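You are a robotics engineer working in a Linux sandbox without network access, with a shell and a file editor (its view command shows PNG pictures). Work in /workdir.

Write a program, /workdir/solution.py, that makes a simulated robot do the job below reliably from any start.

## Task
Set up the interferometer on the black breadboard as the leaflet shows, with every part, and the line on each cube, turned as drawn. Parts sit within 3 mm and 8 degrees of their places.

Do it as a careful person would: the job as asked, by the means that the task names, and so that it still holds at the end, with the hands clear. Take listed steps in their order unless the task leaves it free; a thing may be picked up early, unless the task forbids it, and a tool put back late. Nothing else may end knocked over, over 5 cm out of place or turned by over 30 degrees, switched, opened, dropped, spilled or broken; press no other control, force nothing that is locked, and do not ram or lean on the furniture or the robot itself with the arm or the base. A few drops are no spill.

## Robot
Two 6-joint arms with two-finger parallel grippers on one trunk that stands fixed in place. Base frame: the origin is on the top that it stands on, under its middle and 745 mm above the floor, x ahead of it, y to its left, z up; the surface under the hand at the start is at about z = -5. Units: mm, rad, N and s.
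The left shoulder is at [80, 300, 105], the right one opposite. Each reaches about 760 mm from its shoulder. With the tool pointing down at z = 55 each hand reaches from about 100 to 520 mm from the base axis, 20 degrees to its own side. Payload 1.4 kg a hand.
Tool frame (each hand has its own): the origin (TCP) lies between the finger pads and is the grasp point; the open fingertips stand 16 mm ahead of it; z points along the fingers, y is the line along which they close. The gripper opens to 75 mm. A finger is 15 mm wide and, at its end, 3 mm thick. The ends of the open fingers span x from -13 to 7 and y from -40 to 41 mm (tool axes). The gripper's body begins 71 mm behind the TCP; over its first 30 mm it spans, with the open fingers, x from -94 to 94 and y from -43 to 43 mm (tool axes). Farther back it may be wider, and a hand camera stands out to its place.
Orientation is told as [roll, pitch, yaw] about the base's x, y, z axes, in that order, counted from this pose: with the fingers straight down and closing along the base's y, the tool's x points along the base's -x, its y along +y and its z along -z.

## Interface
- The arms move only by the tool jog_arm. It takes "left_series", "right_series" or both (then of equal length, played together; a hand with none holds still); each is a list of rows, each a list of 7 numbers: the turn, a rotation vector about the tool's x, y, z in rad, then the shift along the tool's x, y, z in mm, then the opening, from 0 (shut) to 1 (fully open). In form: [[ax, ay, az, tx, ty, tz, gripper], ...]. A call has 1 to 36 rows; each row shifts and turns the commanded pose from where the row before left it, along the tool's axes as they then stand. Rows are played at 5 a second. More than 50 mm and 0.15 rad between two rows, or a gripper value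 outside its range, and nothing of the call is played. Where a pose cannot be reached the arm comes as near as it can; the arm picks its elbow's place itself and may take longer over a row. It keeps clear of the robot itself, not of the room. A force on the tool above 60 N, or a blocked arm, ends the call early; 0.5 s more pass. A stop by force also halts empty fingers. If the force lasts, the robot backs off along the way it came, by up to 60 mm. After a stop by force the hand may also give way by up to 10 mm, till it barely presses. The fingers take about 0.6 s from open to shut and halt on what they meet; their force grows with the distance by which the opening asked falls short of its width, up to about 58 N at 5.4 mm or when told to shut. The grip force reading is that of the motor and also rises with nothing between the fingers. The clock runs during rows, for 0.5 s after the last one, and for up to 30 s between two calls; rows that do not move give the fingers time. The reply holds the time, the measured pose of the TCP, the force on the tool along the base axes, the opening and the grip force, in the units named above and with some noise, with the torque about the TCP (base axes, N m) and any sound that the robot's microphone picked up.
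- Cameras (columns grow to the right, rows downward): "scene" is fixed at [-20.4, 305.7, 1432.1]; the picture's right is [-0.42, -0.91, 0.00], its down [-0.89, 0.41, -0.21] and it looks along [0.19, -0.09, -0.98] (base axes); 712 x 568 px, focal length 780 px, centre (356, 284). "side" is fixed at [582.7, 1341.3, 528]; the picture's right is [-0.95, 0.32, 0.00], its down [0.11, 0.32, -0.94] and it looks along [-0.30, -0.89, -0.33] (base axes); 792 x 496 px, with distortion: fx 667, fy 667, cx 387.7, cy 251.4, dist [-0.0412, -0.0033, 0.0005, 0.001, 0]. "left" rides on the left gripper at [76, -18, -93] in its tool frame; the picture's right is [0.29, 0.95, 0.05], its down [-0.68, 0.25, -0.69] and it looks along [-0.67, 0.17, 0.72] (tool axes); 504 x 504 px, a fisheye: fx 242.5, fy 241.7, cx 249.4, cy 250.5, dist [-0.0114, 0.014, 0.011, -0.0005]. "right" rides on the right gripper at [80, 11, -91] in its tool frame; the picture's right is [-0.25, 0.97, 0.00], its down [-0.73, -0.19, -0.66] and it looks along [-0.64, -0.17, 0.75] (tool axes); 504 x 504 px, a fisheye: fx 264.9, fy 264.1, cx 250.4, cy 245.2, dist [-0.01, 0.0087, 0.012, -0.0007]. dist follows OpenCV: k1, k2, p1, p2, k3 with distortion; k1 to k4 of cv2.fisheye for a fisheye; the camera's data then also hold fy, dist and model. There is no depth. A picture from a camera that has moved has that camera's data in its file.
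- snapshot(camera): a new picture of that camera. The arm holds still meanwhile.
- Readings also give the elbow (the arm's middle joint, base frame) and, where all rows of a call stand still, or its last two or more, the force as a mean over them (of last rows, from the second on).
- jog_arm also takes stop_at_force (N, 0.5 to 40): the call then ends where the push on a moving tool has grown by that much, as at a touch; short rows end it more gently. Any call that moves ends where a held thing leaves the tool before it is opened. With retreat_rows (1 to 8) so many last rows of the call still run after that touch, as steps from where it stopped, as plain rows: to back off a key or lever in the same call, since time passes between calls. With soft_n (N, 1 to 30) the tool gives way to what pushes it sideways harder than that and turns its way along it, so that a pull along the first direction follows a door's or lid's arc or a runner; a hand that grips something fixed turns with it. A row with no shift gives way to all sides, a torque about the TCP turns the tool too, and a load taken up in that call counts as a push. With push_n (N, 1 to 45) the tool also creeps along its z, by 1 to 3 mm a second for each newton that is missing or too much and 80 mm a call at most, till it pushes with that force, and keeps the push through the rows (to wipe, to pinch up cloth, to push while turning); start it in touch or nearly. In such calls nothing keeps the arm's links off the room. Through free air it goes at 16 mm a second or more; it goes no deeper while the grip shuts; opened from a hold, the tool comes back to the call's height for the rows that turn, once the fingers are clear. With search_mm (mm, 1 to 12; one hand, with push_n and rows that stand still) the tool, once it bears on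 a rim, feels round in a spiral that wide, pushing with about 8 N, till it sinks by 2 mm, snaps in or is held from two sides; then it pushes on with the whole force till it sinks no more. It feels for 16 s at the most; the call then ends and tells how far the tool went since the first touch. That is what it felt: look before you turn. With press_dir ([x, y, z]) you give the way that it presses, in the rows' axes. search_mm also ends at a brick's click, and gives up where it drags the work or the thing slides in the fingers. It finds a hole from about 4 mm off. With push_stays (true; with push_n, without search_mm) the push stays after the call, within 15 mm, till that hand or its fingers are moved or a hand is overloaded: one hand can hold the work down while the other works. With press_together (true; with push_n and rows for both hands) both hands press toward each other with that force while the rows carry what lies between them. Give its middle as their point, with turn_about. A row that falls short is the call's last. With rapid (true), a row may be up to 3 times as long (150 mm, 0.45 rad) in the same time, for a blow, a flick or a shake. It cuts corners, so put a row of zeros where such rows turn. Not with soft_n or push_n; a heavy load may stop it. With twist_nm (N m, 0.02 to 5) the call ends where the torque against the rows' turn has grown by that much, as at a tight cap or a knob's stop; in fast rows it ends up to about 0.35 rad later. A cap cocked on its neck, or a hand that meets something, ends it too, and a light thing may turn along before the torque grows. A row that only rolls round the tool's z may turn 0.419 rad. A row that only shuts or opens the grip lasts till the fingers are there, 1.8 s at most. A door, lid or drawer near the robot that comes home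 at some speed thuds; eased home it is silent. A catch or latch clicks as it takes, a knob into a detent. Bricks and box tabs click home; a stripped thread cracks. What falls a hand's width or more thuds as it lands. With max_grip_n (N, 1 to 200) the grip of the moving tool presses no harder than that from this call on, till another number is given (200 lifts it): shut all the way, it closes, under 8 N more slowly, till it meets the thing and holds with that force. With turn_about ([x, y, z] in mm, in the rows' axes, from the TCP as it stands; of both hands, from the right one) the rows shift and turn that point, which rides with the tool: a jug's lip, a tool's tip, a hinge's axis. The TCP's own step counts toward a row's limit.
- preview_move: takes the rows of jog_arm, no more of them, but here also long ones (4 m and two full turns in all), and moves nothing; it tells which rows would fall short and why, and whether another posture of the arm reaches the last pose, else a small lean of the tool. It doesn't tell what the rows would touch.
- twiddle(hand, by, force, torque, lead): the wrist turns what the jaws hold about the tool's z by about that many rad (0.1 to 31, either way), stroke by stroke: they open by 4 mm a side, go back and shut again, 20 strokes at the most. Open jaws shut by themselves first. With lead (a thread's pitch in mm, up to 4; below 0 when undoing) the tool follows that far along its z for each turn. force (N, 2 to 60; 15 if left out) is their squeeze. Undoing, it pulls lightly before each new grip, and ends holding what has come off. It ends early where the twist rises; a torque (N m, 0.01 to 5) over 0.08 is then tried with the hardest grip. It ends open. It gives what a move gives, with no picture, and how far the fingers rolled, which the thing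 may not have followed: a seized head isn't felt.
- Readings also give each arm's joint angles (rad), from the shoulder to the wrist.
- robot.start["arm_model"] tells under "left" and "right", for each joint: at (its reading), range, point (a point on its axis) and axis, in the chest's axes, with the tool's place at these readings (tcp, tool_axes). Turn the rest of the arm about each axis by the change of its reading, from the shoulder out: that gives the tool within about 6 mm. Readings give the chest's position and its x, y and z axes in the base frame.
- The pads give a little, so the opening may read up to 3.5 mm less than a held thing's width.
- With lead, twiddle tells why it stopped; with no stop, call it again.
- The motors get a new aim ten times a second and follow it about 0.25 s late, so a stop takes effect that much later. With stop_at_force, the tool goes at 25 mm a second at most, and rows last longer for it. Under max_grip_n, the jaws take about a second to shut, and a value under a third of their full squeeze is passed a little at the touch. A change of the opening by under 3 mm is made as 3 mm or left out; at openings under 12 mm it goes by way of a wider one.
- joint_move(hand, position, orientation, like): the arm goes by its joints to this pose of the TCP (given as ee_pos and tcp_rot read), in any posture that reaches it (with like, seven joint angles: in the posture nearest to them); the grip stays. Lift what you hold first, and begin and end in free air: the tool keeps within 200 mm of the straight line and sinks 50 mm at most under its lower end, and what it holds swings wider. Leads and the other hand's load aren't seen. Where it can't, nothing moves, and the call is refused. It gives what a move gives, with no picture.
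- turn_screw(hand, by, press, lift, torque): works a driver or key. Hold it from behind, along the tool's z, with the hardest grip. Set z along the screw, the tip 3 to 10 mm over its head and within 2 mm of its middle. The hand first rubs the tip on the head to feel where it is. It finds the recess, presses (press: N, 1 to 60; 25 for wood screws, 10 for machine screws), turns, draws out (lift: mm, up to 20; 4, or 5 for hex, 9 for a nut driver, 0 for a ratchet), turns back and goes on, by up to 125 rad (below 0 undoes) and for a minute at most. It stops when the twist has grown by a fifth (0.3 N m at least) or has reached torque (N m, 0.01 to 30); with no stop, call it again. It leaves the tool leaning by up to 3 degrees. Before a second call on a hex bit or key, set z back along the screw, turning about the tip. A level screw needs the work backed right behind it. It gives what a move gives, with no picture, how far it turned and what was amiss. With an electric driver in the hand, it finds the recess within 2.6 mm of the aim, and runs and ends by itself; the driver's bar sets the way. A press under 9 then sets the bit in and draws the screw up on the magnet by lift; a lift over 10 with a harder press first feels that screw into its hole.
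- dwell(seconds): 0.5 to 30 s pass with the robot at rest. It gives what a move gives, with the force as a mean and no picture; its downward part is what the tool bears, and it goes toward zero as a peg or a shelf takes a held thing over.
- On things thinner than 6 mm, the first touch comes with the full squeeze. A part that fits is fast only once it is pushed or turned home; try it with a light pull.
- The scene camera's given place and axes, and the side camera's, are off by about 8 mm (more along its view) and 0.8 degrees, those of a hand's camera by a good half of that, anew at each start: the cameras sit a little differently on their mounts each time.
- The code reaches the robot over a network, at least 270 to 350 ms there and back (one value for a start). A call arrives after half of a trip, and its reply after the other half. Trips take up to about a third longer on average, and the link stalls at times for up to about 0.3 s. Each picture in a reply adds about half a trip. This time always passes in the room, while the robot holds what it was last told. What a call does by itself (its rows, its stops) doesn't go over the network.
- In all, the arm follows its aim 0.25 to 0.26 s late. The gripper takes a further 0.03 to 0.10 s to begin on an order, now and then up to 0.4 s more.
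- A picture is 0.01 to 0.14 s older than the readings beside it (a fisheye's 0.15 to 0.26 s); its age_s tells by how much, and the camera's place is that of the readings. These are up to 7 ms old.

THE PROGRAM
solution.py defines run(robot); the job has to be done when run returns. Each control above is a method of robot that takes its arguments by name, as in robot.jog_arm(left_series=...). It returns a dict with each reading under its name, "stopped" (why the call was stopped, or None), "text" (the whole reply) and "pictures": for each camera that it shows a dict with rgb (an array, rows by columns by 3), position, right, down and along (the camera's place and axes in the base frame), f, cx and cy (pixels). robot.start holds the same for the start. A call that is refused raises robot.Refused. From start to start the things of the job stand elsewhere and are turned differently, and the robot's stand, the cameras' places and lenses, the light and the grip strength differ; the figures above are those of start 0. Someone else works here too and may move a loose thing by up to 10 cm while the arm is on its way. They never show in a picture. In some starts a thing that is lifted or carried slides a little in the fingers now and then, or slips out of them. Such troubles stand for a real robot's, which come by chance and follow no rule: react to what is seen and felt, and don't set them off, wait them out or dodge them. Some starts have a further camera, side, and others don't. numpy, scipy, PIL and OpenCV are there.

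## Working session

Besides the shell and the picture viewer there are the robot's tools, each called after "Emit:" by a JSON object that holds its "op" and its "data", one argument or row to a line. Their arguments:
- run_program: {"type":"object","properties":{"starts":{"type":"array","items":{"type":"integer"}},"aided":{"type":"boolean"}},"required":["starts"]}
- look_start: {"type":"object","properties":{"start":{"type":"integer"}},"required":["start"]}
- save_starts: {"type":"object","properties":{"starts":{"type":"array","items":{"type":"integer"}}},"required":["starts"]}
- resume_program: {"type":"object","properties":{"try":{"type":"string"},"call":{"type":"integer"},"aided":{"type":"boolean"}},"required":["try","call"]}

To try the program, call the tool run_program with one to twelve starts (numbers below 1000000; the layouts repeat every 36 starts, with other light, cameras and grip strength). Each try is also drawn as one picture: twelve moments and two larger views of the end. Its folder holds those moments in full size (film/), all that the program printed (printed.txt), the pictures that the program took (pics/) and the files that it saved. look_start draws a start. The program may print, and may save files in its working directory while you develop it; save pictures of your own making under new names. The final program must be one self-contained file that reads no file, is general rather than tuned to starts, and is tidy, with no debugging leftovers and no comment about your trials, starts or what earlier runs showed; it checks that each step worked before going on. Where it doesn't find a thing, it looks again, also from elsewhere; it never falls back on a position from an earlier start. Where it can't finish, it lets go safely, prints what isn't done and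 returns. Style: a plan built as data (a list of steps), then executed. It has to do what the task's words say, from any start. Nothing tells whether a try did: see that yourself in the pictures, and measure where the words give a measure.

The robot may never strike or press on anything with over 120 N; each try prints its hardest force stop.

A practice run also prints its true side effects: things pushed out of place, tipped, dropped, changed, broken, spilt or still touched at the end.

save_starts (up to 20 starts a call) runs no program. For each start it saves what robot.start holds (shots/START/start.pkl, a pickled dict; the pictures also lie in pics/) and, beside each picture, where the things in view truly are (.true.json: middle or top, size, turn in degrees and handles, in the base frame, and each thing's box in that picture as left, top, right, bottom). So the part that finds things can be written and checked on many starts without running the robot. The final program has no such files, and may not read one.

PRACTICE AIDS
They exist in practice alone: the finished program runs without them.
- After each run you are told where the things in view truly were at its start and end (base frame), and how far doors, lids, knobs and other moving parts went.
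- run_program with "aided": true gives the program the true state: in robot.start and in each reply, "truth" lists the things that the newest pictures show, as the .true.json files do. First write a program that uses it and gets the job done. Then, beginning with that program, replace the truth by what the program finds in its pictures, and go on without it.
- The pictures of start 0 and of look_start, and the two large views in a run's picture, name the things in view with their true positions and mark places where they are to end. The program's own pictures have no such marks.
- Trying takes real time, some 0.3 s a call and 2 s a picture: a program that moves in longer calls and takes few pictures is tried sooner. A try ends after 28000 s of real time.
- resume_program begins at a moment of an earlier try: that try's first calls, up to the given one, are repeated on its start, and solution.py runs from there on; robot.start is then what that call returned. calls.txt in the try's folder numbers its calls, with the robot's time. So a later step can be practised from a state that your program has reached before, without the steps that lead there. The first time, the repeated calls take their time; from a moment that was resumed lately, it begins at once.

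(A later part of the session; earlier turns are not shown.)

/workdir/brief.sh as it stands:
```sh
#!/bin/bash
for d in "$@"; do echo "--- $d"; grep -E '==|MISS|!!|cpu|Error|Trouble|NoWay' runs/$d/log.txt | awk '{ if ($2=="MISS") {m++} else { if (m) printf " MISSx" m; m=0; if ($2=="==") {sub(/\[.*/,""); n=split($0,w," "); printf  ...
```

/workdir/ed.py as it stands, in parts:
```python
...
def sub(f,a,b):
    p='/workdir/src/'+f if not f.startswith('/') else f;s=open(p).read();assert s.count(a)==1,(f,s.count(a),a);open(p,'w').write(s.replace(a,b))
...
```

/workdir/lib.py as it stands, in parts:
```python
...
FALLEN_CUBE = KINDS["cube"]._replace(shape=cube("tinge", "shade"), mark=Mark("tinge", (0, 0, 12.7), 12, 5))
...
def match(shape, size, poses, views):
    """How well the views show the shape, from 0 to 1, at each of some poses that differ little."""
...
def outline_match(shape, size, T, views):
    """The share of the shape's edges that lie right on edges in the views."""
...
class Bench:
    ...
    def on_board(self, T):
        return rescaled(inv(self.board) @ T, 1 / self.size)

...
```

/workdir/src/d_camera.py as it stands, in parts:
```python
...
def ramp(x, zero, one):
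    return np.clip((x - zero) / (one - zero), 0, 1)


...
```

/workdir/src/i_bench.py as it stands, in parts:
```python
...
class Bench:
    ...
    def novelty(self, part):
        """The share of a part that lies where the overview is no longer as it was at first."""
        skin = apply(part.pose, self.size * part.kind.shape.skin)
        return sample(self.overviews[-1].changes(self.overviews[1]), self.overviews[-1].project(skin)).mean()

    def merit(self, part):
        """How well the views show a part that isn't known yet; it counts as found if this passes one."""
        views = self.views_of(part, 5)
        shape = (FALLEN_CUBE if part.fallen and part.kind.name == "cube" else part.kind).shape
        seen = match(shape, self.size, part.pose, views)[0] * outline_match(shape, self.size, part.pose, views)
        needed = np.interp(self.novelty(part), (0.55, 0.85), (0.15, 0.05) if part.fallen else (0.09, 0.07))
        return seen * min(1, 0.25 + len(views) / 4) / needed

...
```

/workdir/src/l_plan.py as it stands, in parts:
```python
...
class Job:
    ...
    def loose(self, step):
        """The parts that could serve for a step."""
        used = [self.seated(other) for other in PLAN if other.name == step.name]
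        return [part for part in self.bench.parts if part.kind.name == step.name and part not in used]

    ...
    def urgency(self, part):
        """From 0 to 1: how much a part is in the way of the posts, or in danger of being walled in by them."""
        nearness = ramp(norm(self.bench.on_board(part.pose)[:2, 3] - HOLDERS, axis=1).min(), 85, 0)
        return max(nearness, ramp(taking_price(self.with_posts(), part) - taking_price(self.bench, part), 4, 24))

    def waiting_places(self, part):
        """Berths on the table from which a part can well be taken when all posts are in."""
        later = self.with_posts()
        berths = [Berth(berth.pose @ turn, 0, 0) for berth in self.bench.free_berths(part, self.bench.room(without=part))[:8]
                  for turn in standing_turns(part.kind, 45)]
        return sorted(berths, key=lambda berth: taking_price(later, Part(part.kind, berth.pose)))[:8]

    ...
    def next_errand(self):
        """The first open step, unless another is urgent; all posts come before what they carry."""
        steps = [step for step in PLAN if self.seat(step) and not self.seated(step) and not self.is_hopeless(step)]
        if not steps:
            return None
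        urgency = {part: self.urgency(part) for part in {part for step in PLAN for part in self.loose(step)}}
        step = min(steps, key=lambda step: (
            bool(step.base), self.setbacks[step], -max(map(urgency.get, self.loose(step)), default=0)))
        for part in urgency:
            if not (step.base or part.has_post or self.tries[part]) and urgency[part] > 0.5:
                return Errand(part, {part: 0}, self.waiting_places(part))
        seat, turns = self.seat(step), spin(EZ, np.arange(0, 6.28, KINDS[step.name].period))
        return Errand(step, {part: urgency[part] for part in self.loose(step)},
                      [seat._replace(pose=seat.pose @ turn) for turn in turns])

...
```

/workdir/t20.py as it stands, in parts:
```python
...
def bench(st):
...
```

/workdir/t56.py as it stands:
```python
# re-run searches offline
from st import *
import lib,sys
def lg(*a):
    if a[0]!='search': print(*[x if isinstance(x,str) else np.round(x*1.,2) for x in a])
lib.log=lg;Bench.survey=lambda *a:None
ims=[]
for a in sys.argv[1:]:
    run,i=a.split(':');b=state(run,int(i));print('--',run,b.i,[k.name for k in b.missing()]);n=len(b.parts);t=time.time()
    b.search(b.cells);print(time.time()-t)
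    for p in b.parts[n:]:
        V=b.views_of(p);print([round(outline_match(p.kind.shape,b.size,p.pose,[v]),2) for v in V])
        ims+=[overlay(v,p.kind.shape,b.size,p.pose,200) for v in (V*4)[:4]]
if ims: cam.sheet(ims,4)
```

```bash
cd /workdir && cat > /tmp/e.py <<'E'
from ed import *
sub('l_plan.py','''    def waiting_places(self, part):''','''    def crowding(self, step, parts):
        """From 0 to 1: how near to a step's place a part of another kind waits."""
        gaps = [norm(self.bench.on_board(part.pose)[:2, 3] - (step.x, step.y)) for part in parts if part.kind.name != step.name]
        return ramp(min(gaps, default=85), 85, 0)

    def waiting_places(self, part):''')
sub('l_plan.py','''            bool(step.base), self.setbacks[step], -max(map(urgency.get, self.loose(step)), default=0)))''','''            bool(step.base), self.setbacks[step],
            self.crowding(step, urgency) - max(map(urgency.get, self.loose(step)), default=0)))''')
E
PYTHONPATH=. python3 /tmp/e.py && ./build.sh devtail.py && OMP_NUM_THREADS=1 python3 t20.py 12 30; cat src/d_camera.py | sed -n 60,145p
```

```text
12 14s mior 6 Ry-24h|laer 4 Ry-12h|cube 23 Ry-12
30 15s ASDE 22 Rx-18T|cube 17 Rx6
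            labels = cv2.connectedComponents(np.uint8(cv2.blur(self.rgb, (5, 5)).max(2) < 9))[1]
            rim = np.isin(labels, [n for n in labels[[0, 0, -1, -1], [0, -1, 0, -1]] if n])
            self.valid[ndimage.binary_dilation(rim, iterations=7)] = 0
        for corners in covered:
            pixels = self.lens.project(corners)
            cv2.fillConvexPoly(self.valid, cv2.convexHull(np.int32(pixels.clip(-3e3, 3e3).round())), 0)
        self.valid = cv2.erode(self.valid, np.ones((3, 3)), borderValue=0)
        self.table_pixels = self.project(self.TABLE[self.shows(self.TABLE)])

    def at(self, T):
        """The same picture with another pose for its camera."""
        view = copy.copy(self)
        view.T = T
        return view

    def project(self, points):
        return self.lens.project((points - self.T[:3, 3]) @ self.T[:3, :3])

    def shows(self, points):
        return sample(self.valid, self.project(points)) > 0.9

    @property
    def balanced(self):
        """The picture divided by the table's colour."""
        colours = sample(self.rgb, self.table_pixels)
        if len(colours) < 50:
            colours = self.rgb[self.valid > 0]
        light = colours.sum(1)
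        low, high = np.percentile(light, [45, 80])
        return np.float32(self.rgb / (np.median(colours[(light >= low) & (light <= high)], 0) + 1))

    @lru_cache(maxsize=8)
    def tensor(self):
        """Energy of colour steps and of thin lines, by direction: xx - yy, 2 xy and xx + yy."""
        def slopes(image):
            return [cv2.Scharr(image, -1, *order) / 32 for order in ((1, 0), (0, 1))]

        def energy(x, y):
            return np.dstack([np.mean(g, 2) for g in (x * x - y * y, 2 * x * y, x * x + y * y)])

        x, y = slopes(cv2.GaussianBlur(np.sqrt(self.balanced + 0.05), (0, 0), 0.7))
        return energy(x, y) + energy(*slopes(x)) + energy(*slopes(y))

    @cached_property
    def edges(self):
        """Edge direction as a doubled angle, of length near one on a clear edge."""
        directed, energy = np.split(self.tensor(), [2], 2)
        floor = 0.006 ** 2 + 4 * np.percentile(energy[self.valid > 0], 30)
        return np.float32(directed / (energy + floor) * self.valid[..., None])

    @cached_property
    def bare_table(self):
        """One where the picture shows the table: wide, plain stretches of its colour."""
        colour = cv2.blur(self.balanced, (3, 3))
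        light = colour.mean(2)
        plain = np.uint8((np.abs(np.log(light + 1e-3)) < 0.5) & (np.ptp(colour, axis=2) < 0.17 * light)
                         & (norm(cv2.blur(self.edges, (3, 3)), axis=2) < 0.6) & (self.valid > 0))
        labels = cv2.connectedComponents(cv2.erode(plain, np.ones((3, 3))), connectivity=4)[1]
        wide = np.unique(labels[cv2.distanceTransform(plain, cv2.DIST_L2, 3) > 20])
        return cv2.dilate(np.uint8(np.isin(labels, wide)), np.ones((5, 5)))

    @lru_cache(maxsize=2)
    def changes(self, earlier):
        """One where the picture differs from an earlier one of the same fixed camera."""
        gap = cv2.blur(np.sqrt(self.balanced + 0.05) - np.sqrt(earlier.balanced + 0.05), (2, 2))
        gap = cv2.blur(np.abs(gap).max(2), (3, 3))
        return np.float32(gap > 0.035 + 2 * np.median(gap))

    @cached_property
    def paints(self):
        """For each paint, how well each pixel suits it, from 0 to 255."""
        hue, saturation, value = cv2.split(cv2.cvtColor(self.balanced + 0.03, cv2.COLOR_RGB2HSV))

        def tint(middle, width, least=0.4):
            return ramp(np.abs(wrap(hue - middle, 360)), width + 8, width) * ramp(saturation, least / 2, least)

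        cyan = np.log(cv2.GaussianBlur(self.balanced, (0, 0), 1.5) + 0.05) @ np.float32([-1, 0.5, 0.5])
        grey = ramp(saturation, 0.45, 0.25)
        maps = dict(red=tint(355, 14), orange=tint(24, 10), brass=tint(38, 14, 0.35), yellow=tint(52, 12),
                    green=tint(130, 30), blue=tint(212, 18), black=ramp(value, 0.9, 0.62),
                    ink=ramp(value / cv2.dilate(value, np.ones((9, 9))), 0.95, 0.7),
                    white=grey * ramp(value, 1.0, 1.3), alloy=grey * ramp(value, 0.6, 1.0),
                    card=grey * ramp(value, 0.7, 1.1), tinge=grey * ramp(cyan, 0.015, 0.05) * ramp(cyan, 0.4, 0.25))
        return {paint: np.uint8(255 * suits * self.valid) for paint, suits in maps.items()}
```

```bash
cd /workdir && OMP_NUM_THREADS=1 python3 t56.py 019_start4:737
```

```text
-- 019_start4 737 ['cube']
admit cube 0.71 0.57 [ 131.83 -192.26   12.05] 90.0 0.0 1.0
19.00654649734497
```

```bash
cd /workdir && cat > /tmp/e.py <<'E'
from ed import *
sub('i_bench.py','''        shape = (FALLEN_CUBE if part.fallen and part.kind.name == "cube" else part.kind).shape
        seen = match(shape, self.size, part.pose, views)[0] * outline_match(shape, self.size, part.pose, views)
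        needed = np.interp(self.novelty(part), (0.55, 0.85), (0.15, 0.05) if part.fallen else (0.09, 0.07))
''','''        faint = part.fallen and part.kind.name == "cube"
        shape = (FALLEN_CUBE if faint else part.kind).shape
        seen = match(shape, self.size, part.pose, views)[0] * outline_match(shape, self.size, part.pose, views)
        needed = np.interp(self.novelty(part) + 0.3 * faint, (0.55, 0.85), (0.15, 0.05) if part.fallen else (0.09, 0.07))
''')
E
PYTHONPATH=. python3 /tmp/e.py && ./build.sh devtail.py
```

```text
(no output)
```

Emit:
{"op": "run_program", "data": {
  "starts": [22,30,8,12]
}}

```text
start 22: the program ran to its end; ended at 1072 s after 540 calls; force stops 0; side effects: none; picture: runs/021_start22/film.png
truly, at the start (base frame, mm): diode laser middle [470.0, 493.0, 33.0], turned -160.0 degrees; expander lens middle [249.0, -30.0, 34.0], turned -81.0 degrees; cube platform middle [520.0, -90.0, 22.0], turned 140.0 degrees; cube platform middle [199.0, 252.0, 22.0], turned -6.0 degrees; steering mirror middle [449.0, 191.0, 34.0], turned 130.0 degrees; steering mirror middle [455.0, 274.0, 34.0], turned 69.0 degrees; phase plate holder middle [355.0, -159.0, 21.0], turned -44.0 degrees; fringe screen middle [334.0, 376.0, 40.0], turned 115.0 degrees; beam trap middle [400.0, -211.0, 32.0], turned 158.0 degrees; beam splitter cube middle [179.0, 79.0, 5.0], turned -157.0 degrees; beam splitter cube middle [187.0, -51.0, 5.0], turned -99.0 degrees; phase plate middle [484.0, -192.0, 19.0], turned 98.0 degrees; cage rod middle [423.0, -374.0, 57.0], turned -56.0 degrees; objective cell middle [405.0, -292.0, 2.0], turned -28.0 degrees; cage rod middle [388.0, -397.0, 57.0], turned -56.0 degrees; cage rod middle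 [353.0, -421.0, 57.0], turned -56.0 degrees
truly, at the end (base frame, mm): diode laser middle [246.0, 299.0, 48.0], turned -87.0 degrees; expander lens middle [248.0, 242.0, 50.0], turned 2.0 degrees; cube platform middle [338.0, 71.0, 38.0], turned -85.0 degrees; cube platform middle [251.0, 184.0, 38.0], turned 2.0 degrees; steering mirror middle [335.0, 190.0, 50.0], turned -42.0 degrees; steering mirror middle [255.0, 65.0, 50.0], turned 138.0 degrees; phase plate holder middle [336.0, 129.0, 37.0], turned 3.0 degrees; fringe screen middle [341.0, 12.0, 52.0], turned -177.0 degrees; beam trap middle [396.0, 74.0, 48.0], turned -87.0 degrees; beam splitter cube middle [338.0, 71.0, 74.0], turned -85.0 degrees; beam splitter cube middle [251.0, 184.0, 74.0], turned -87.0 degrees; phase plate middle [337.0, 129.0, 77.0], turned 3.0 degrees; cage plate middle [246.0, -741.0, -1.0], turned -115.0 degrees; cage rod middle [318.0, -444.0, 57.0], turned -56.0 degrees; lamp puck middle [237.0, -342.0, 7.0], turned -96.0 degrees; cage rod middle [353.0, -421.0, 57.0], turned -56.0 degrees
540 !! All parts are seated as drawn. 540 cpu 147.97 MB 735.42

start 30: the program ran to its end; ended at 1199 s after 595 calls; force stops 0; side effects: none; picture: runs/021_start30/film.png
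truly, at the start (base frame, mm): diode laser middle [445.0, -22.0, 31.0], turned 3.0 degrees; expander lens middle [609.0, -411.0, 33.0], turned 82.0 degrees; cube platform middle [221.0, 194.0, 21.0], turned -23.0 degrees; cube platform middle [519.0, -264.0, 21.0], turned 2.0 degrees; steering mirror middle [510.0, -28.0, 33.0], turned 124.0 degrees; steering mirror middle [236.0, -467.0, 33.0], turned -159.0 degrees; phase plate holder middle [144.0, -453.0, 20.0], turned -69.0 degrees; fringe screen middle [266.0, 71.0, 39.0], turned 53.0 degrees; beam trap middle [428.0, 197.0, 31.0], turned -59.0 degrees; beam splitter cube middle [557.0, -205.0, 4.0], turned 107.0 degrees; beam splitter cube middle [242.0, -226.0, 4.0], turned 59.0 degrees; phase plate middle [340.0, -522.0, 18.0], turned 107.0 degrees; post stand middle [394.0, -399.0, 5.0], turned -82.0 degrees; phase plate stand middle [340.0, -522.0, -1.0], turned -73.0 degrees; post stand middle [266.0, 71.0, 5.0], turned -93.0 degrees; leaflet middle [678.0, -118.0, 117.0], turned -82.0 degrees
truly, at the end (base frame, mm): diode laser middle [264.0, -36.0, 47.0], turned -84.0 degrees; expander lens middle [270.0, -93.0, 48.0], turned -173.0 degrees; cube platform middle [371.0, -257.0, 37.0], turned -83.0 degrees; cube platform middle [277.0, -151.0, 37.0], turned 9.0 degrees; steering mirror middle [288.0, -268.0, 48.0], turned 141.0 degrees; steering mirror middle [359.0, -139.0, 48.0], turned -38.0 degrees; phase plate holder middle [364.0, -199.0, 36.0], turned 7.0 degrees; fringe screen middle [377.0, -315.0, 51.0], turned 6.0 degrees; beam trap middle [428.0, -250.0, 47.0], turned -84.0 degrees; beam splitter cube middle [370.0, -256.0, 72.0], turned -83.0 degrees; beam splitter cube middle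 [276.0, -151.0, 72.0], turned 99.0 degrees; phase plate middle [364.0, -199.0, 75.0], turned -172.0 degrees; lamp puck middle [304.0, -632.0, 6.0], turned -115.0 degrees; cage rod middle [302.0, -777.0, 61.0], turned -59.0 degrees; cage rod middle [341.0, -754.0, 61.0], turned -59.0 degrees; phase plate stand middle [339.0, -522.0, -1.0], turned -73.0 degrees
595 !! All parts are seated as drawn. 595 cpu 157.12 MB 706.78

start 8: the program ran to its end; ended at 1172 s after 562 calls; force stops 0; side effects: none; picture: runs/021_start8/film.png
truly, at the start (base frame, mm): diode laser middle [423.0, -372.0, 36.0], turned -69.0 degrees; expander lens middle [440.0, 8.0, 37.0], turned -179.0 degrees; cube platform middle [257.0, 389.0, 25.0], turned -140.0 degrees; cube platform middle [402.0, 119.0, 25.0], turned 117.0 degrees; steering mirror middle [262.0, -292.0, 37.0], turned 160.0 degrees; steering mirror middle [286.0, -237.0, 37.0], turned 9.0 degrees; phase plate holder middle [491.0, 351.0, 24.0], turned -167.0 degrees; fringe screen middle [334.0, 272.0, 44.0], turned -40.0 degrees; beam trap middle [431.0, 238.0, 21.0], turned 87.0 degrees; beam splitter cube middle [407.0, -256.0, 7.0], turned 136.0 degrees; beam splitter cube middle [25.0, -103.0, 7.0], turned -53.0 degrees; phase plate middle [360.0, -315.0, 21.0], turned 92.0 degrees; phase plate stand middle [360.0, -315.0, 2.0], turned -88.0 degrees; post stand middle [334.0, 272.0, 8.0], turned -86.0 degrees; post stand middle [404.0, -184.0, 8.0], turned -82.0 degrees; objective cell middle [454.0, -485.0, 3.0], turned -84.0 degrees
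truly, at the end (base frame, mm): diode laser middle [221.0, 178.0, 52.0], turned -90.0 degrees; expander lens middle [222.0, 118.0, 53.0], turned -178.0 degrees; cube platform middle [223.0, 57.0, 41.0], turned 180.0 degrees; cube platform middle [311.0, -63.0, 41.0], turned 91.0 degrees; steering mirror middle [224.0, -67.0, 53.0], turned 136.0 degrees; steering mirror middle [310.0, 61.0, 53.0], turned -44.0 degrees; phase plate holder middle [310.0, -2.0, 40.0], turned -179.0 degrees; fringe screen middle [312.0, -124.0, 56.0], turned 2.0 degrees; beam trap middle [371.0, -62.0, 52.0], turned -88.0 degrees; beam splitter cube middle [223.0, 56.0, 79.0], turned 90.0 degrees; beam splitter cube middle [311.0, -62.0, 79.0], turned 91.0 degrees; phase plate middle [310.0, -2.0, 82.0], turned -179.0 degrees; cage rod middle [274.0, -574.0, 62.0], turned -74.0 degrees; lamp puck middle [209.0, -476.0, 10.0], turned -48.0 degrees; cage rod middle [316.0, -562.0, 62.0], turned -74.0 degrees; cage rod middle [359.0, -549.0, 62.0], turned -74.0 degrees
562 !! All parts are seated as drawn. 562 cpu 273.39 MB 823.25

start 12: the program ran to its end; ended at 1125 s after 541 calls; force stops 0; side effects: none; picture: runs/021_start12/film.png
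truly, at the start (base frame, mm): diode laser middle [451.0, -355.0, 42.0], turned 34.0 degrees; expander lens middle [73.0, -423.0, 43.0], turned 148.0 degrees; cube platform middle [165.0, -57.0, 30.0], turned 154.0 degrees; cube platform middle [439.0, -2.0, 30.0], turned 140.0 degrees; steering mirror middle [67.0, -98.0, 43.0], turned 49.0 degrees; steering mirror middle [202.0, -201.0, 43.0], turned 53.0 degrees; phase plate holder middle [165.0, -557.0, 29.0], turned -172.0 degrees; fringe screen middle [378.0, 65.0, 51.0], turned 174.0 degrees; beam trap middle [503.0, -134.0, 41.0], turned -42.0 degrees; beam splitter cube middle [431.0, -527.0, 10.0], turned -112.0 degrees; beam splitter cube middle [518.0, -370.0, 10.0], turned 118.0 degrees; phase plate middle [362.0, -534.0, 26.0], turned 68.0 degrees; post stand middle [365.0, -446.0, 23.0], turned 92.0 degrees; post stand middle [378.0, 65.0, 12.0], turned -88.0 degrees; leaflet middle [646.0, -204.0, 133.0], turned -86.0 degrees; phase plate stand middle [362.0, -534.0, 5.0], turned -112.0 degrees
truly, at the end (base frame, mm): diode laser middle [229.0, -40.0, 59.0], turned -88.0 degrees; expander lens middle [233.0, -105.0, 61.0], turned -177.0 degrees; cube platform middle [237.0, -171.0, 48.0], turned -177.0 degrees; cube platform middle [337.0, -298.0, 48.0], turned 93.0 degrees; steering mirror middle [242.0, -305.0, 61.0], turned 138.0 degrees; steering mirror middle [331.0, -163.0, 61.0], turned -42.0 degrees; phase plate holder middle [333.0, -232.0, 47.0], turned 4.0 degrees; fringe screen middle [340.0, -364.0, 64.0], turned -177.0 degrees; beam trap middle [401.0, -294.0, 59.0], turned -86.0 degrees; beam splitter cube middle [336.0, -297.0, 88.0], turned -87.0 degrees; beam splitter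 cube middle [237.0, -172.0, 88.0], turned 93.0 degrees; phase plate middle [333.0, -232.0, 92.0], turned -176.0 degrees; lamp puck middle [276.0, -732.0, 12.0], turned -79.0 degrees; phase plate stand middle [362.0, -534.0, 5.0], turned -112.0 degrees; cage rod middle [337.0, -807.0, 63.0], turned -63.0 degrees; post stand middle [365.0, -446.0, 23.0], turned 92.0 degrees
541 !! All parts are seated as drawn. 541 cpu 138.11 MB 720.28
```

```bash
cd /workdir && ls runs/021_start22 runs/021_start22/film | head -40; ./brief.sh 021_start22 021_start30 021_start8 021_start12; cp -r src src_021
```

```text
runs/021_start22:
calls.txt
dump.pkl
film
film.png
log.pkl
log.txt
pics
printed.txt
solution.py

runs/021_start22/film:
00_0s.png
01_37s.png
02_85s.png
03_124s.png
04_175s.png
05_244s.png
06_405s.png
07_560s.png
08_692s.png
09_813s.png
10_1004s.png
11_1072s.png
--- 021_start22
 | 158 platform l 4.11/-30 | 179 platform r 5.48/-36 MISSx1 | 215 plate-h r 4.23/-30 MISSx1 | 243 trap r 3.95/-30 | 265 mirror l 3.16/-6 | 291 screen l 1.87/-30 MISSx1 | 324 lens l 1.64/-24 | 346 lens l 1.33/-12 MISSx2 | 382 laser l 2.75/-12 | 403 mirror l 3.55/-18 | 426 cube l 5.87/-6 MISSx1 | 453 plate r 5.88/-36 | 477 cube l 7.23/-12
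540 !! All parts are seated as drawn.
540 cpu 147.97 MB 735.42
--- 021_start30
 | 152 cube r 11.44/-18 | 172 platform r 4.56/-30 MISSx3 | 216 platform r 4.55/-30 | 239 plate-h r 3.75/0 | 260 trap r 6.67/-48 MISSx3 | 311 mirror r 1.22/-18
321 !! Setback: the right arm was stopped: stopped in row 10 (right hand): the held thing left the tool; the commanded pose is now the measured one.
 | 347 mirror r 1.41/-18 MISSx1 | 377 screen r 1.52/-12 | 400 lens r 5.65/-36 | 420 laser l 4.16/-30 MISSx3 | 466 mirror r 3.55/-30 | 492 cube r 6.32/0 | 511 cube r 13.94/-30 | 531 plate r 5.29/-24 MISSx1
595 !! All parts are seated as drawn.
595 cpu 157.12 MB 706.78
--- 021_start8
 | 182 platform l 4.55/-12 | 201 platform l 5.57/-24 | 225 plate-h l 3.51/-24 | 252 trap l 9.55/-54 | 276 mirror r 2.70/-12 MISSx2 | 312 screen l 1.67/-42 MISSx1 | 344 mirror r 2.08/-12 | 370 lens l 0.85/-30 | 394 laser r 7.02/-30 MISSx1 | 431 laser l 1.30/-12 | 452 plate r 4.30/-18 MISSx1 | 482 cube r 7.47/0 | 502 cube r 7.90/-30
562 !! All parts are seated as drawn.
562 cpu 273.39 MB 823.25
--- 021_start12
 | 149 mirror r 1.64/-6 | 175 platform l 1.73/-36 | 200 laser r 4.56/-24 MISSx1 | 233 laser l 0.59/-30 | 257 platform r 2.26/-24 | 282 plate-h r 2.40/0 | 303 trap r 3.96/-24 | 324 screen r 0.95/-30 MISSx1 | 357 mirror r 6.61/-18 | 385 mirror r 1.74/0 MISSx2 | 419 lens r 2.25/-12 MISSx1 | 448 plate r 4.65/-12 | 469 cube r 6.07/-6 | 492 cube r 18.26/-12
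541 !! All parts are seated as drawn.
541 cpu 138.11 MB 720.28
```

View /workdir/runs/021_start8/film.png

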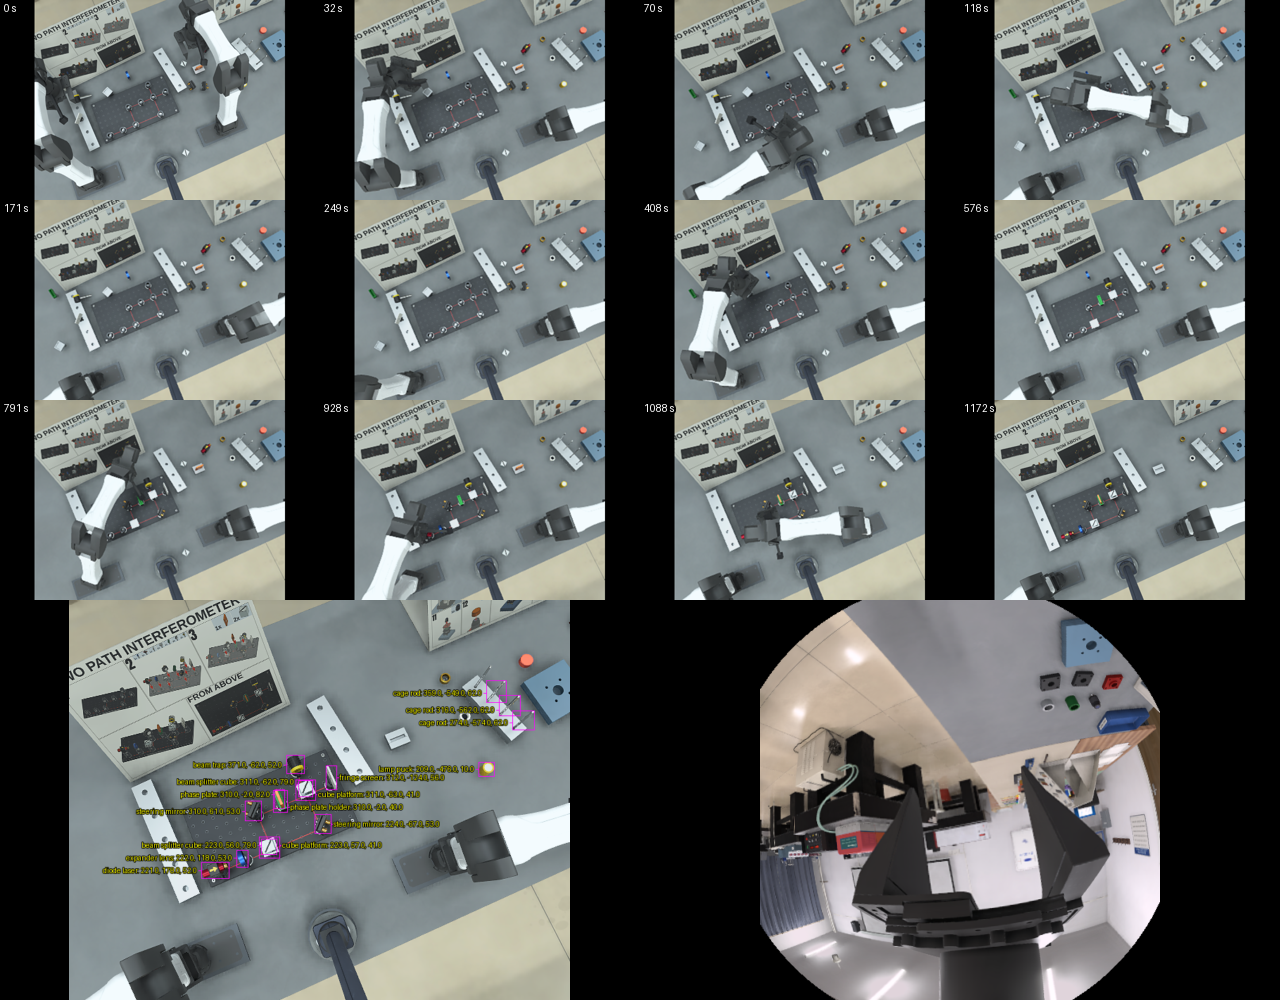

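Emit:
{"op": "run_program", "data": {
  "starts": [47,50,51,63]
}}

```text
start 47: the program ran to its end; ended at 1426 s after 716 calls; force stops 0; side effects: none; picture: runs/022_start47/film.png
truly, at the start (base frame, mm): diode laser middle [495.0, 124.0, 37.0], turned -101.0 degrees; expander lens middle [67.0, -98.0, 38.0], turned 49.0 degrees; cube platform middle [335.0, 252.0, 26.0], turned 108.0 degrees; cube platform middle [446.0, 12.0, 26.0], turned 112.0 degrees; steering mirror middle [27.0, 144.0, 38.0], turned 111.0 degrees; steering mirror middle [-2.0, -106.0, 38.0], turned 33.0 degrees; phase plate holder middle [245.0, -497.0, 25.0], turned 70.0 degrees; fringe screen middle [318.0, 135.0, 45.0], turned -166.0 degrees; beam trap middle [405.0, -328.0, 37.0], turned -157.0 degrees; beam splitter cube middle [220.0, -451.0, 8.0], turned -133.0 degrees; beam splitter cube middle [369.0, -262.0, 8.0], turned 8.0 degrees; phase plate middle [430.0, -402.0, 23.0], turned 87.0 degrees; post stand middle [279.0, -311.0, 20.0], turned 78.0 degrees; phase plate stand middle [430.0, -402.0, 3.0], turned -93.0 degrees; post stand middle [318.0, 135.0, 9.0], turned -104.0 degrees; leaflet middle [571.0, -155.0, 119.0], turned -95.0 degrees
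truly, at the end (base frame, mm): diode laser middle [201.0, 69.0, 53.0], turned -98.0 degrees; expander lens middle [193.0, 9.0, 55.0], turned 172.0 degrees; cube platform middle [186.0, -52.0, 43.0], turned -7.0 degrees; cube platform middle [257.0, -184.0, 43.0], turned 173.0 degrees; steering mirror middle [274.0, -60.0, 55.0], turned -51.0 degrees; steering mirror middle [170.0, -176.0, 55.0], turned 128.0 degrees; phase plate holder middle [265.0, -123.0, 42.0], turned 174.0 degrees; fringe screen middle [250.0, -245.0, 58.0], turned 174.0 degrees; beam trap middle [317.0, -191.0, 53.0], turned -96.0 degrees; beam splitter cube middle [257.0, -185.0, 80.0], turned 83.0 degrees; beam splitter cube middle [186.0, -53.0, 80.0], turned 83.0 degrees; phase plate middle [265.0, -123.0, 83.0], turned 174.0 degrees; lamp puck middle [114.0, -557.0, 11.0], turned -114.0 degrees; cage rod middle [195.0, -679.0, 59.0], turned -93.0 degrees; cage rod middle [237.0, -681.0, 59.0], turned -93.0 degrees; target cell middle [182.0, -563.0, 4.0], turned -134.0 degrees
716 !! All parts are seated as drawn. 716 cpu 138.21 MB 764.96

start 50: the program ran to its end; ended at 920 s after 455 calls; force stops 0; side effects: none; picture: runs/022_start50/film.png
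truly, at the start (base frame, mm): diode laser middle [400.0, 319.0, 39.0], turned 1.0 degrees; expander lens middle [91.0, 102.0, 41.0], turned -15.0 degrees; cube platform middle [127.0, 449.0, 28.0], turned -81.0 degrees; cube platform middle [341.0, 69.0, 28.0], turned -24.0 degrees; steering mirror middle [101.0, 522.0, 41.0], turned 91.0 degrees; steering mirror middle [1.0, 410.0, 41.0], turned 180.0 degrees; phase plate holder middle [398.0, 599.0, 27.0], turned 105.0 degrees; fringe screen middle [316.0, 754.0, 48.0], turned 50.0 degrees; beam trap middle [136.0, 582.0, 39.0], turned 6.0 degrees; beam splitter cube middle [473.0, 170.0, 8.0], turned -35.0 degrees; beam splitter cube middle [415.0, 44.0, 8.0], turned -120.0 degrees; phase plate middle [374.0, 139.0, 24.0], turned 83.0 degrees; cage rod middle [404.0, -213.0, 68.0], turned -140.0 degrees; cage rod middle [373.0, -176.0, 68.0], turned -140.0 degrees; cage rod middle [342.0, -140.0, 68.0], turned -140.0 degrees; post stand middle [295.0, 201.0, 10.0], turned -67.0 degrees
truly, at the end (base frame, mm): diode laser middle [197.0, 618.0, 57.0], turned -89.0 degrees; expander lens middle [198.0, 554.0, 58.0], turned 1.0 degrees; cube platform middle [200.0, 489.0, 46.0], turned -177.0 degrees; cube platform middle [294.0, 361.0, 46.0], turned 1.0 degrees; steering mirror middle [293.0, 493.0, 58.0], turned -43.0 degrees; steering mirror middle [201.0, 357.0, 58.0], turned 135.0 degrees; phase plate holder middle [293.0, 425.0, 44.0], turned 0.0 degrees; fringe screen middle [295.0, 295.0, 61.0], turned 1.0 degrees; beam trap middle [358.0, 362.0, 57.0], turned -90.0 degrees; beam splitter cube middle [294.0, 360.0, 85.0], turned -89.0 degrees; beam splitter cube middle [201.0, 489.0, 85.0], turned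 -87.0 degrees; phase plate middle [292.0, 425.0, 89.0], turned -180.0 degrees; cage plate middle [228.0, -427.0, 1.0], turned -85.0 degrees; cage plate middle [305.0, -401.0, 1.0], turned -56.0 degrees; post stand middle [316.0, 754.0, 10.0], turned -104.0 degrees
455 !! All parts are seated as drawn. 455 cpu 95.85 MB 606.54

start 51: the program ran to its end; ended at 1347 s after 620 calls; force stops 0; side effects: none; picture: runs/022_start51/film.png
truly, at the start (base frame, mm): diode laser middle [464.0, -62.0, 32.0], turned 135.0 degrees; expander lens middle [250.0, -473.0, 34.0], turned -36.0 degrees; cube platform middle [251.0, 324.0, 22.0], turned 173.0 degrees; cube platform middle [466.0, 310.0, 22.0], turned 133.0 degrees; steering mirror middle [114.0, -3.0, 34.0], turned 36.0 degrees; steering mirror middle [501.0, -131.0, 34.0], turned 153.0 degrees; phase plate holder middle [80.0, 120.0, 21.0], turned 102.0 degrees; fringe screen middle [326.0, 191.0, 41.0], turned -62.0 degrees; beam trap middle [490.0, 31.0, 32.0], turned 126.0 degrees; beam splitter cube middle [513.0, -302.0, 3.0], turned -91.0 degrees; beam splitter cube middle [328.0, -384.0, 3.0], turned 149.0 degrees; phase plate middle [482.0, -377.0, 18.0], turned 53.0 degrees; post stand middle [337.0, -304.0, 15.0], turned -75.0 degrees; post stand middle [326.0, 191.0, 5.0], turned -94.0 degrees; phase plate stand middle [482.0, -377.0, -1.0], turned -125.0 degrees; objective cell middle [380.0, -511.0, 0.0], turned -86.0 degrees
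truly, at the end (base frame, mm): diode laser middle [247.0, 101.0, 49.0], turned -92.0 degrees; expander lens middle [243.0, 42.0, 50.0], turned -3.0 degrees; cube platform middle [318.0, -145.0, 38.0], turned -4.0 degrees; cube platform middle [240.0, -20.0, 38.0], turned -3.0 degrees; steering mirror middle [327.0, -22.0, 50.0], turned -48.0 degrees; steering mirror middle [231.0, -143.0, 50.0], turned 133.0 degrees; phase plate holder middle [322.0, -85.0, 37.0], turned -2.0 degrees; fringe screen middle [315.0, -206.0, 53.0], turned 177.0 degrees; beam trap middle [378.0, -149.0, 48.0], turned -91.0 degrees; beam splitter cube middle [240.0, -19.0, 75.0], turned 88.0 degrees; beam splitter cube middle [318.0, -145.0, 75.0], turned -93.0 degrees; phase plate middle [322.0, -85.0, 78.0], turned -2.0 degrees; lamp puck middle [149.0, -554.0, 5.0], turned -146.0 degrees; cage rod middle [243.0, -637.0, 61.0], turned -106.0 degrees; cage rod middle [287.0, -650.0, 61.0], turned -106.0 degrees; target cell middle [258.0, -532.0, 0.0], turned -137.0 degrees
620 !! All parts are seated as drawn. 620 cpu 139.29 MB 705.32

start 63: the program ran to its end; ended at 1230 s after 626 calls; force stops 0; side effects: none; picture: runs/022_start63/film.png
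truly, at the start (base frame, mm): diode laser middle [338.0, 196.0, 34.0], turned -83.0 degrees; expander lens middle [432.0, 481.0, 35.0], turned 76.0 degrees; cube platform middle [42.0, 691.0, 23.0], turned -3.0 degrees; cube platform middle [279.0, 309.0, 23.0], turned 141.0 degrees; steering mirror middle [471.0, 556.0, 35.0], turned -68.0 degrees; steering mirror middle [383.0, 100.0, 35.0], turned 11.0 degrees; phase plate holder middle [70.0, 640.0, 22.0], turned 163.0 degrees; fringe screen middle [365.0, 737.0, 42.0], turned -54.0 degrees; beam trap middle [318.0, 882.0, 34.0], turned 151.0 degrees; beam splitter cube middle [146.0, 209.0, 5.0], turned 54.0 degrees; beam splitter cube middle [220.0, 98.0, 5.0], turned -92.0 degrees; phase plate middle [421.0, 349.0, 20.0], turned -74.0 degrees; post stand middle [382.0, 273.0, 7.0], turned -91.0 degrees; phase plate stand middle [421.0, 349.0, 1.0], turned 106.0 degrees; head plate middle [434.0, -366.0, 2.0], turned -77.0 degrees; cage plate middle [324.0, -336.0, -1.0], turned -107.0 degrees
truly, at the end (base frame, mm): diode laser middle [221.0, 667.0, 50.0], turned -91.0 degrees; expander lens middle [220.0, 609.0, 51.0], turned -1.0 degrees; cube platform middle [301.0, 429.0, 39.0], turned -1.0 degrees; cube platform middle [219.0, 549.0, 39.0], turned 90.0 degrees; steering mirror middle [305.0, 550.0, 51.0], turned -45.0 degrees; steering mirror middle [216.0, 428.0, 51.0], turned 136.0 degrees; phase plate holder middle [302.0, 488.0, 38.0], turned 179.0 degrees; fringe screen middle [300.0, 369.0, 54.0], turned -180.0 degrees; beam trap middle [359.0, 428.0, 49.0], turned -90.0 degrees; beam splitter cube middle [220.0, 549.0, 76.0], turned -90.0 degrees; beam splitter cube middle [301.0, 429.0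, 76.0], turned -90.0 degrees; phase plate middle [302.0, 489.0, 79.0], turned 179.0 degrees; cage plate middle [171.0, -377.0, -1.0], turned -68.0 degrees
626 !! All parts are seated as drawn. 626 cpu 124.01 MB 605.23
```

```bash
cd /workdir && df -h . | tail -1 && du -sh runs && ./brief.sh 022_start47 022_start50 022_start51 022_start63
```

```text
/dev/vda        252G   13G   69G  16% /
8.1G	runs
--- 022_start47
 | 158 platform l 2.51/-24 MISSx15 | 313 platform r 1.88/-36 | 336 platform r 3.97/-36 | 367 plate-h r 4.59/-24 MISSx1 | 397 trap r 3.87/-24 | 416 mirror l 4.75/-30 | 420 mirror l 6.46/-12 MISSx1 | 457 mirror r 0.58/-18 | 479 screen r 1.83/-30 | 502 mirror l 6.03/-30 | 506 mirror l 8.73/-6 | 506 mirror l 10.92/-48 | 506 mirror l 15.46/-30 MISSx1 | 546 lens l 0.94/-24 | 571 laser l 7.30/-30 MISSx1 | 601 plate r 3.01/-30 | 626 cube r 6.58/0 | 650 cube r 7.40/0
716 !! All parts are seated as drawn.
716 cpu 138.21 MB 764.96
--- 022_start50
 | 93 laser l 6.46/-18 | 115 trap l 4.48/-6 | 141 platform l 4.37/-24 MISSx3 | 184 platform l 4.25/-24 MISSx1 | 213 plate-h l 4.11/-30 | 237 mirror l 2.25/0 | 257 screen l 2.57/-24 | 278 mirror l 3.64/0 | 303 lens l 1.91/-6 | 327 plate l 4.22/-12 | 348 cube l 5.60/-12
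354 !! Setback: the cube isn't where it was expected.
 | 393 cube l 5.59/-12 | 414 cube l 5.72/-12
455 !! All parts are seated as drawn.
455 cpu 95.85 MB 606.54
--- 022_start51
 | 157 platform l 1.85/-18 | 180 platform l 2.91/-30 | 205 plate-h r 3.62/-6 | 211 plate-h r 5.39/-24 MISSx1 | 239 trap l 7.62/-36 | 265 trap r 1.46/-12 | 291 mirror r 3.10/-42 MISSx3 | 338 screen r 2.10/-48
343 !! Setback: the screen isn't where it was expected.
 | 360 screen r 2.18/-48
367 !! Setback: the right arm can't go straight there.
 | 376 screen l 4.57/-24 | 399 screen r 0.39/-18 | 420 mirror r 2.65/-12
425 !! Setback: the mirror isn't where it was expected.
 | 442 mirror r 3.34/-18 | 467 lens r 0.78/-18 | 491 laser r 3.49/-30 MISSx2 | 537 plate r 4.14/-24 | 557 cube r 6.05/0 | 576 cube r 10.28/0
620 !! All parts are seated as drawn.
620 cpu 139.29 MB 705.32
--- 022_start63
 | 97 platform l 6.32/0 | 116 platform l 4.37/-30 MISSx1 | 144 plate-h l 3.90/-36 MISSx1 | 173 trap l 14.64/-48 MISSx7 | 254 trap l 1.70/0 | 278 mirror l 2.86/-18 | 301 screen l 5.62/-48
306 !! Setback: the left arm can't go straight there.
 | 327 screen l 8.56/30 | 348 screen l 0.48/-18 | 373 mirror l 2.72/0 MISSx5 | 433 lens l 1.16/-24 MISSx1 | 467 laser l 8.74/0 | 490 laser l 1.34/-24 | 513 plate l 5.14/-18 | 532 cube l 5.69/0 | 552 cube l 13.96/0
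558 !! Setback: the cube isn't where it was expected.
 | 588 cube l 6.85/6
626 !! All parts are seated as drawn.
626 cpu 124.01 MB 605.23
```

Emit:
{"op": "run_program", "data": {
  "starts": [68,36,38,39]
}}

```text
start 68: the program ran to its end; ended at 1634 s after 800 calls; force stops 0; side effects: none; picture: runs/023_start68/film.png
truly, at the start (base frame, mm): diode laser middle [474.0, 201.0, 32.0], turned -33.0 degrees; expander lens middle [131.0, 384.0, 34.0], turned 81.0 degrees; cube platform middle [399.0, -201.0, 22.0], turned 129.0 degrees; cube platform middle [335.0, -40.0, 22.0], turned 37.0 degrees; steering mirror middle [281.0, -158.0, 34.0], turned -159.0 degrees; steering mirror middle [134.0, -24.0, 34.0], turned -169.0 degrees; phase plate holder middle [528.0, 298.0, 21.0], turned -113.0 degrees; fringe screen middle [406.0, 389.0, 41.0], turned 81.0 degrees; beam trap middle [475.0, 255.0, 32.0], turned -83.0 degrees; beam splitter cube middle [474.0, -148.0, 4.0], turned 103.0 degrees; beam splitter cube middle [482.0, 42.0, 4.0], turned 9.0 degrees; phase plate middle [666.0, 460.0, 19.0], turned -12.0 degrees; objective cell middle [418.0, -307.0, 1.0], turned -146.0 degrees; target cell middle [329.0, -296.0, 1.0], turned -117.0 degrees; cage rod middle [367.0, -415.0, 65.0], turned -93.0 degrees; cage rod middle [415.0, -418.0, 65.0], turned -93.0 degrees
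truly, at the end (base frame, mm): diode laser middle [290.0, 305.0, 48.0], turned -96.0 degrees; expander lens middle [284.0, 247.0, 50.0], turned -6.0 degrees; cube platform middle [349.0, 60.0, 38.0], turned 174.0 degrees; cube platform middle [278.0, 187.0, 38.0], turned 85.0 degrees; steering mirror middle [363.0, 180.0, 50.0], turned -51.0 degrees; steering mirror middle [264.0, 67.0, 50.0], turned 129.0 degrees; phase plate holder middle [355.0, 119.0, 37.0], turned 173.0 degrees; fringe screen middle [343.0, 0.0, 53.0], turned -6.0 degrees; beam trap middle [408.0, 54.0, 48.0], turned -96.0 degrees; beam splitter cube middle [349.0, 59.0, 75.0], turned 84.0 degrees; beam splitter cube middle [279.0, 187.0, 75.0], turned 85.0 degrees; phase plate middle [356.0, 119.0, 78.0], turned -7.0 degrees; cage plate middle [187.0, -722.0, -2.0], turned -92.0 degrees; cage rod middle [270.0, -409.0, 65.0], turned -93.0 degrees; cage base middle [290.0, -581.0, 5.0], turned -75.0 degrees; cage rod middle [318.0, -412.0, 65.0], turned -93.0 degrees
800 !! All parts are seated as drawn. 800 cpu 179.03 MB 724.38

start 36: the program ran to its end; ended at 1307 s after 633 calls; force stops 0; side effects: none; picture: runs/023_start36/film.png
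truly, at the start (base frame, mm): diode laser middle [268.0, 536.0, 36.0], turned 94.0 degrees; expander lens middle [470.0, 130.0, 37.0], turned -161.0 degrees; cube platform middle [497.0, -151.0, 26.0], turned 132.0 degrees; cube platform middle [284.0, -136.0, 26.0], turned -161.0 degrees; steering mirror middle [167.0, 180.0, 37.0], turned 60.0 degrees; steering mirror middle [306.0, -189.0, 37.0], turned -80.0 degrees; phase plate holder middle [492.0, 46.0, 25.0], turned -45.0 degrees; fringe screen middle [388.0, 422.0, 44.0], turned 23.0 degrees; beam trap middle [453.0, 194.0, 36.0], turned 28.0 degrees; beam splitter cube middle [487.0, -21.0, 7.0], turned 43.0 degrees; beam splitter cube middle [78.0, -156.0, 7.0], turned -151.0 degrees; phase plate middle [474.0, 304.0, 22.0], turned -128.0 degrees; objective cell middle [400.0, -350.0, 4.0], turned -133.0 degrees; phase plate stand middle [474.0, 304.0, 3.0], turned 52.0 degrees; target cell middle [313.0, -263.0, 4.0], turned -77.0 degrees; post stand middle [388.0, 422.0, 9.0], turned -83.0 degrees
truly, at the end (base frame, mm): diode laser middle [262.0, 322.0, 52.0], turned -94.0 degrees; expander lens middle [257.0, 263.0, 53.0], turned 175.0 degrees; cube platform middle [252.0, 203.0, 42.0], turned -96.0 degrees; cube platform middle [327.0, 78.0, 42.0], turned -96.0 degrees; steering mirror middle [338.0, 198.0, 53.0], turned -49.0 degrees; steering mirror middle [241.0, 82.0, 53.0], turned 131.0 degrees; phase plate holder middle [332.0, 137.0, 41.0], turned -4.0 degrees; fringe screen middle [322.0, 18.0, 56.0], turned -5.0 degrees; beam trap middle [385.0, 73.0, 52.0], turned -95.0 degrees; beam splitter cube middle [327.0, 78.0, 78.0], turned 84.0 degrees; beam splitter cube middle [252.0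, 203.0, 78.0], turned -96.0 degrees; phase plate middle [332.0, 138.0, 81.0], turned 176.0 degrees; cage rod middle [197.0, -411.0, 61.0], turned -113.0 degrees; cage rod middle [236.0, -428.0, 61.0], turned -113.0 degrees; cage plate middle [182.0, -708.0, 1.0], turned -91.0 degrees; cage base middle [245.0, -594.0, 7.0], turned -84.0 degrees
633 !! All parts are seated as drawn. 633 cpu 169.70 MB 766.53

start 38: the program ran to its end; ended at 1713 s after 834 calls; force stops 0; side effects: none; picture: runs/023_start38/film.png
truly, at the start (base frame, mm): diode laser middle [303.0, 365.0, 30.0], turned -5.0 degrees; expander lens middle [134.0, -418.0, 32.0], turned -156.0 degrees; cube platform middle [466.0, -313.0, 20.0], turned 110.0 degrees; cube platform middle [495.0, -399.0, 20.0], turned 84.0 degrees; steering mirror middle [441.0, 30.0, 32.0], turned -106.0 degrees; steering mirror middle [177.0, -175.0, 32.0], turned -96.0 degrees; phase plate holder middle [102.0, 157.0, 19.0], turned 174.0 degrees; fringe screen middle [361.0, 176.0, 38.0], turned -133.0 degrees; beam trap middle [187.0, -5.0, 30.0], turned -164.0 degrees; beam splitter cube middle [369.0, -342.0, 3.0], turned -134.0 degrees; beam splitter cube middle [131.0, -97.0, 3.0], turned 56.0 degrees; phase plate middle [373.0, -233.0, 17.0], turned 88.0 degrees; phase plate stand middle [373.0, -233.0, -2.0], turned -94.0 degrees; post stand middle [361.0, 176.0, 4.0], turned -95.0 degrees; post stand middle [230.0, -255.0, 4.0], turned -115.0 degrees; objective cell middle [424.0, -472.0, 0.0], turned -137.0 degrees
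truly, at the end (base frame, mm): diode laser middle [227.0, 107.0, 46.0], turned -90.0 degrees; expander lens middle [229.0, 49.0, 48.0], turned -178.0 degrees; cube platform middle [314.0, -125.0, 36.0], turned 92.0 degrees; cube platform middle [229.0, -9.0, 36.0], turned 91.0 degrees; steering mirror middle [229.0, -128.0, 48.0], turned 136.0 degrees; steering mirror middle [313.0, -6.0, 48.0], turned -44.0 degrees; phase plate holder middle [313.0, -66.0, 35.0], turned -180.0 degrees; fringe screen middle [314.0, -183.0, 50.0], turned -178.0 degrees; beam trap middle [371.0, -124.0, 46.0], turned -89.0 degrees; beam splitter cube middle [314.0, -126.0, 72.0], turned -88.0 degrees; beam splitter cube middle [229.0, -10.0, 72.0], turned -89.0 degrees; phase plate middle [313.0, -67.0, 75.0], turned 0.0 degrees; lamp puck middle [214.0, -572.0, 6.0], turned -112.0 degrees; cage rod middle [276.0, -616.0, 57.0], turned -92.0 degrees; cage rod middle [320.0, -618.0, 57.0], turned -92.0 degrees; cage rod middle [364.0, -620.0, 57.0], turned -92.0 degrees
834 !! All parts are seated as drawn. 834 cpu 218.48 MB 711.60

start 39: the program ran to its end; ended at 1062 s after 542 calls; force stops 0; side effects: none; picture: runs/023_start39/film.png
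truly, at the start (base frame, mm): diode laser middle [419.0, -4.0, 41.0], turned 111.0 degrees; expander lens middle [181.0, -510.0, 42.0], turned 35.0 degrees; cube platform middle [269.0, -483.0, 29.0], turned -146.0 degrees; cube platform middle [165.0, -52.0, 29.0], turned -162.0 degrees; steering mirror middle [480.0, -403.0, 42.0], turned -129.0 degrees; steering mirror middle [412.0, -147.0, 42.0], turned 120.0 degrees; phase plate holder middle [70.0, -68.0, 28.0], turned -158.0 degrees; fringe screen middle [308.0, 92.0, 50.0], turned -3.0 degrees; beam trap middle [383.0, 218.0, 40.0], turned 22.0 degrees; beam splitter cube middle [472.0, -323.0, 9.0], turned 15.0 degrees; beam splitter cube middle [342.0, -506.0, 9.0], turned -142.0 degrees; phase plate middle [452.0, -207.0, 25.0], turned -140.0 degrees; phase plate stand middle [452.0, -207.0, 4.0], turned 40.0 degrees; post stand middle [319.0, -414.0, 22.0], turned -87.0 degrees; post stand middle [309.0, 92.0, 11.0], turned -78.0 degrees; leaflet middle [635.0, -155.0, 132.0], turned -87.0 degrees
truly, at the end (base frame, mm): diode laser middle [208.0, -11.0, 58.0], turned -88.0 degrees; expander lens middle [211.0, -76.0, 60.0], turned -176.0 degrees; cube platform middle [312.0, -270.0, 47.0], turned -87.0 degrees; cube platform middle [214.0, -143.0, 47.0], turned -177.0 degrees; steering mirror middle [308.0, -136.0, 60.0], turned -42.0 degrees; steering mirror middle [218.0, -276.0, 60.0], turned 137.0 degrees; phase plate holder middle [309.0, -204.0, 46.0], turned -177.0 degrees; fringe screen middle [316.0, -336.0, 63.0], turned 3.0 degrees; beam trap middle [378.0, -266.0, 58.0], turned -87.0 degrees; beam splitter cube middle [312.0, -270.0, 87.0], turned 93.0 degrees; beam splitter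 cube middle [214.0, -143.0, 88.0], turned -87.0 degrees; phase plate middle [310.0, -204.0, 91.0], turned -177.0 degrees; lamp puck middle [216.0, -689.0, 12.0], turned -118.0 degrees; post stand middle [319.0, -414.0, 22.0], turned -87.0 degrees; cage rod middle [327.0, -786.0, 68.0], turned -89.0 degrees
542 !! All parts are seated as drawn. 542 cpu 155.82 MB 739.05
```

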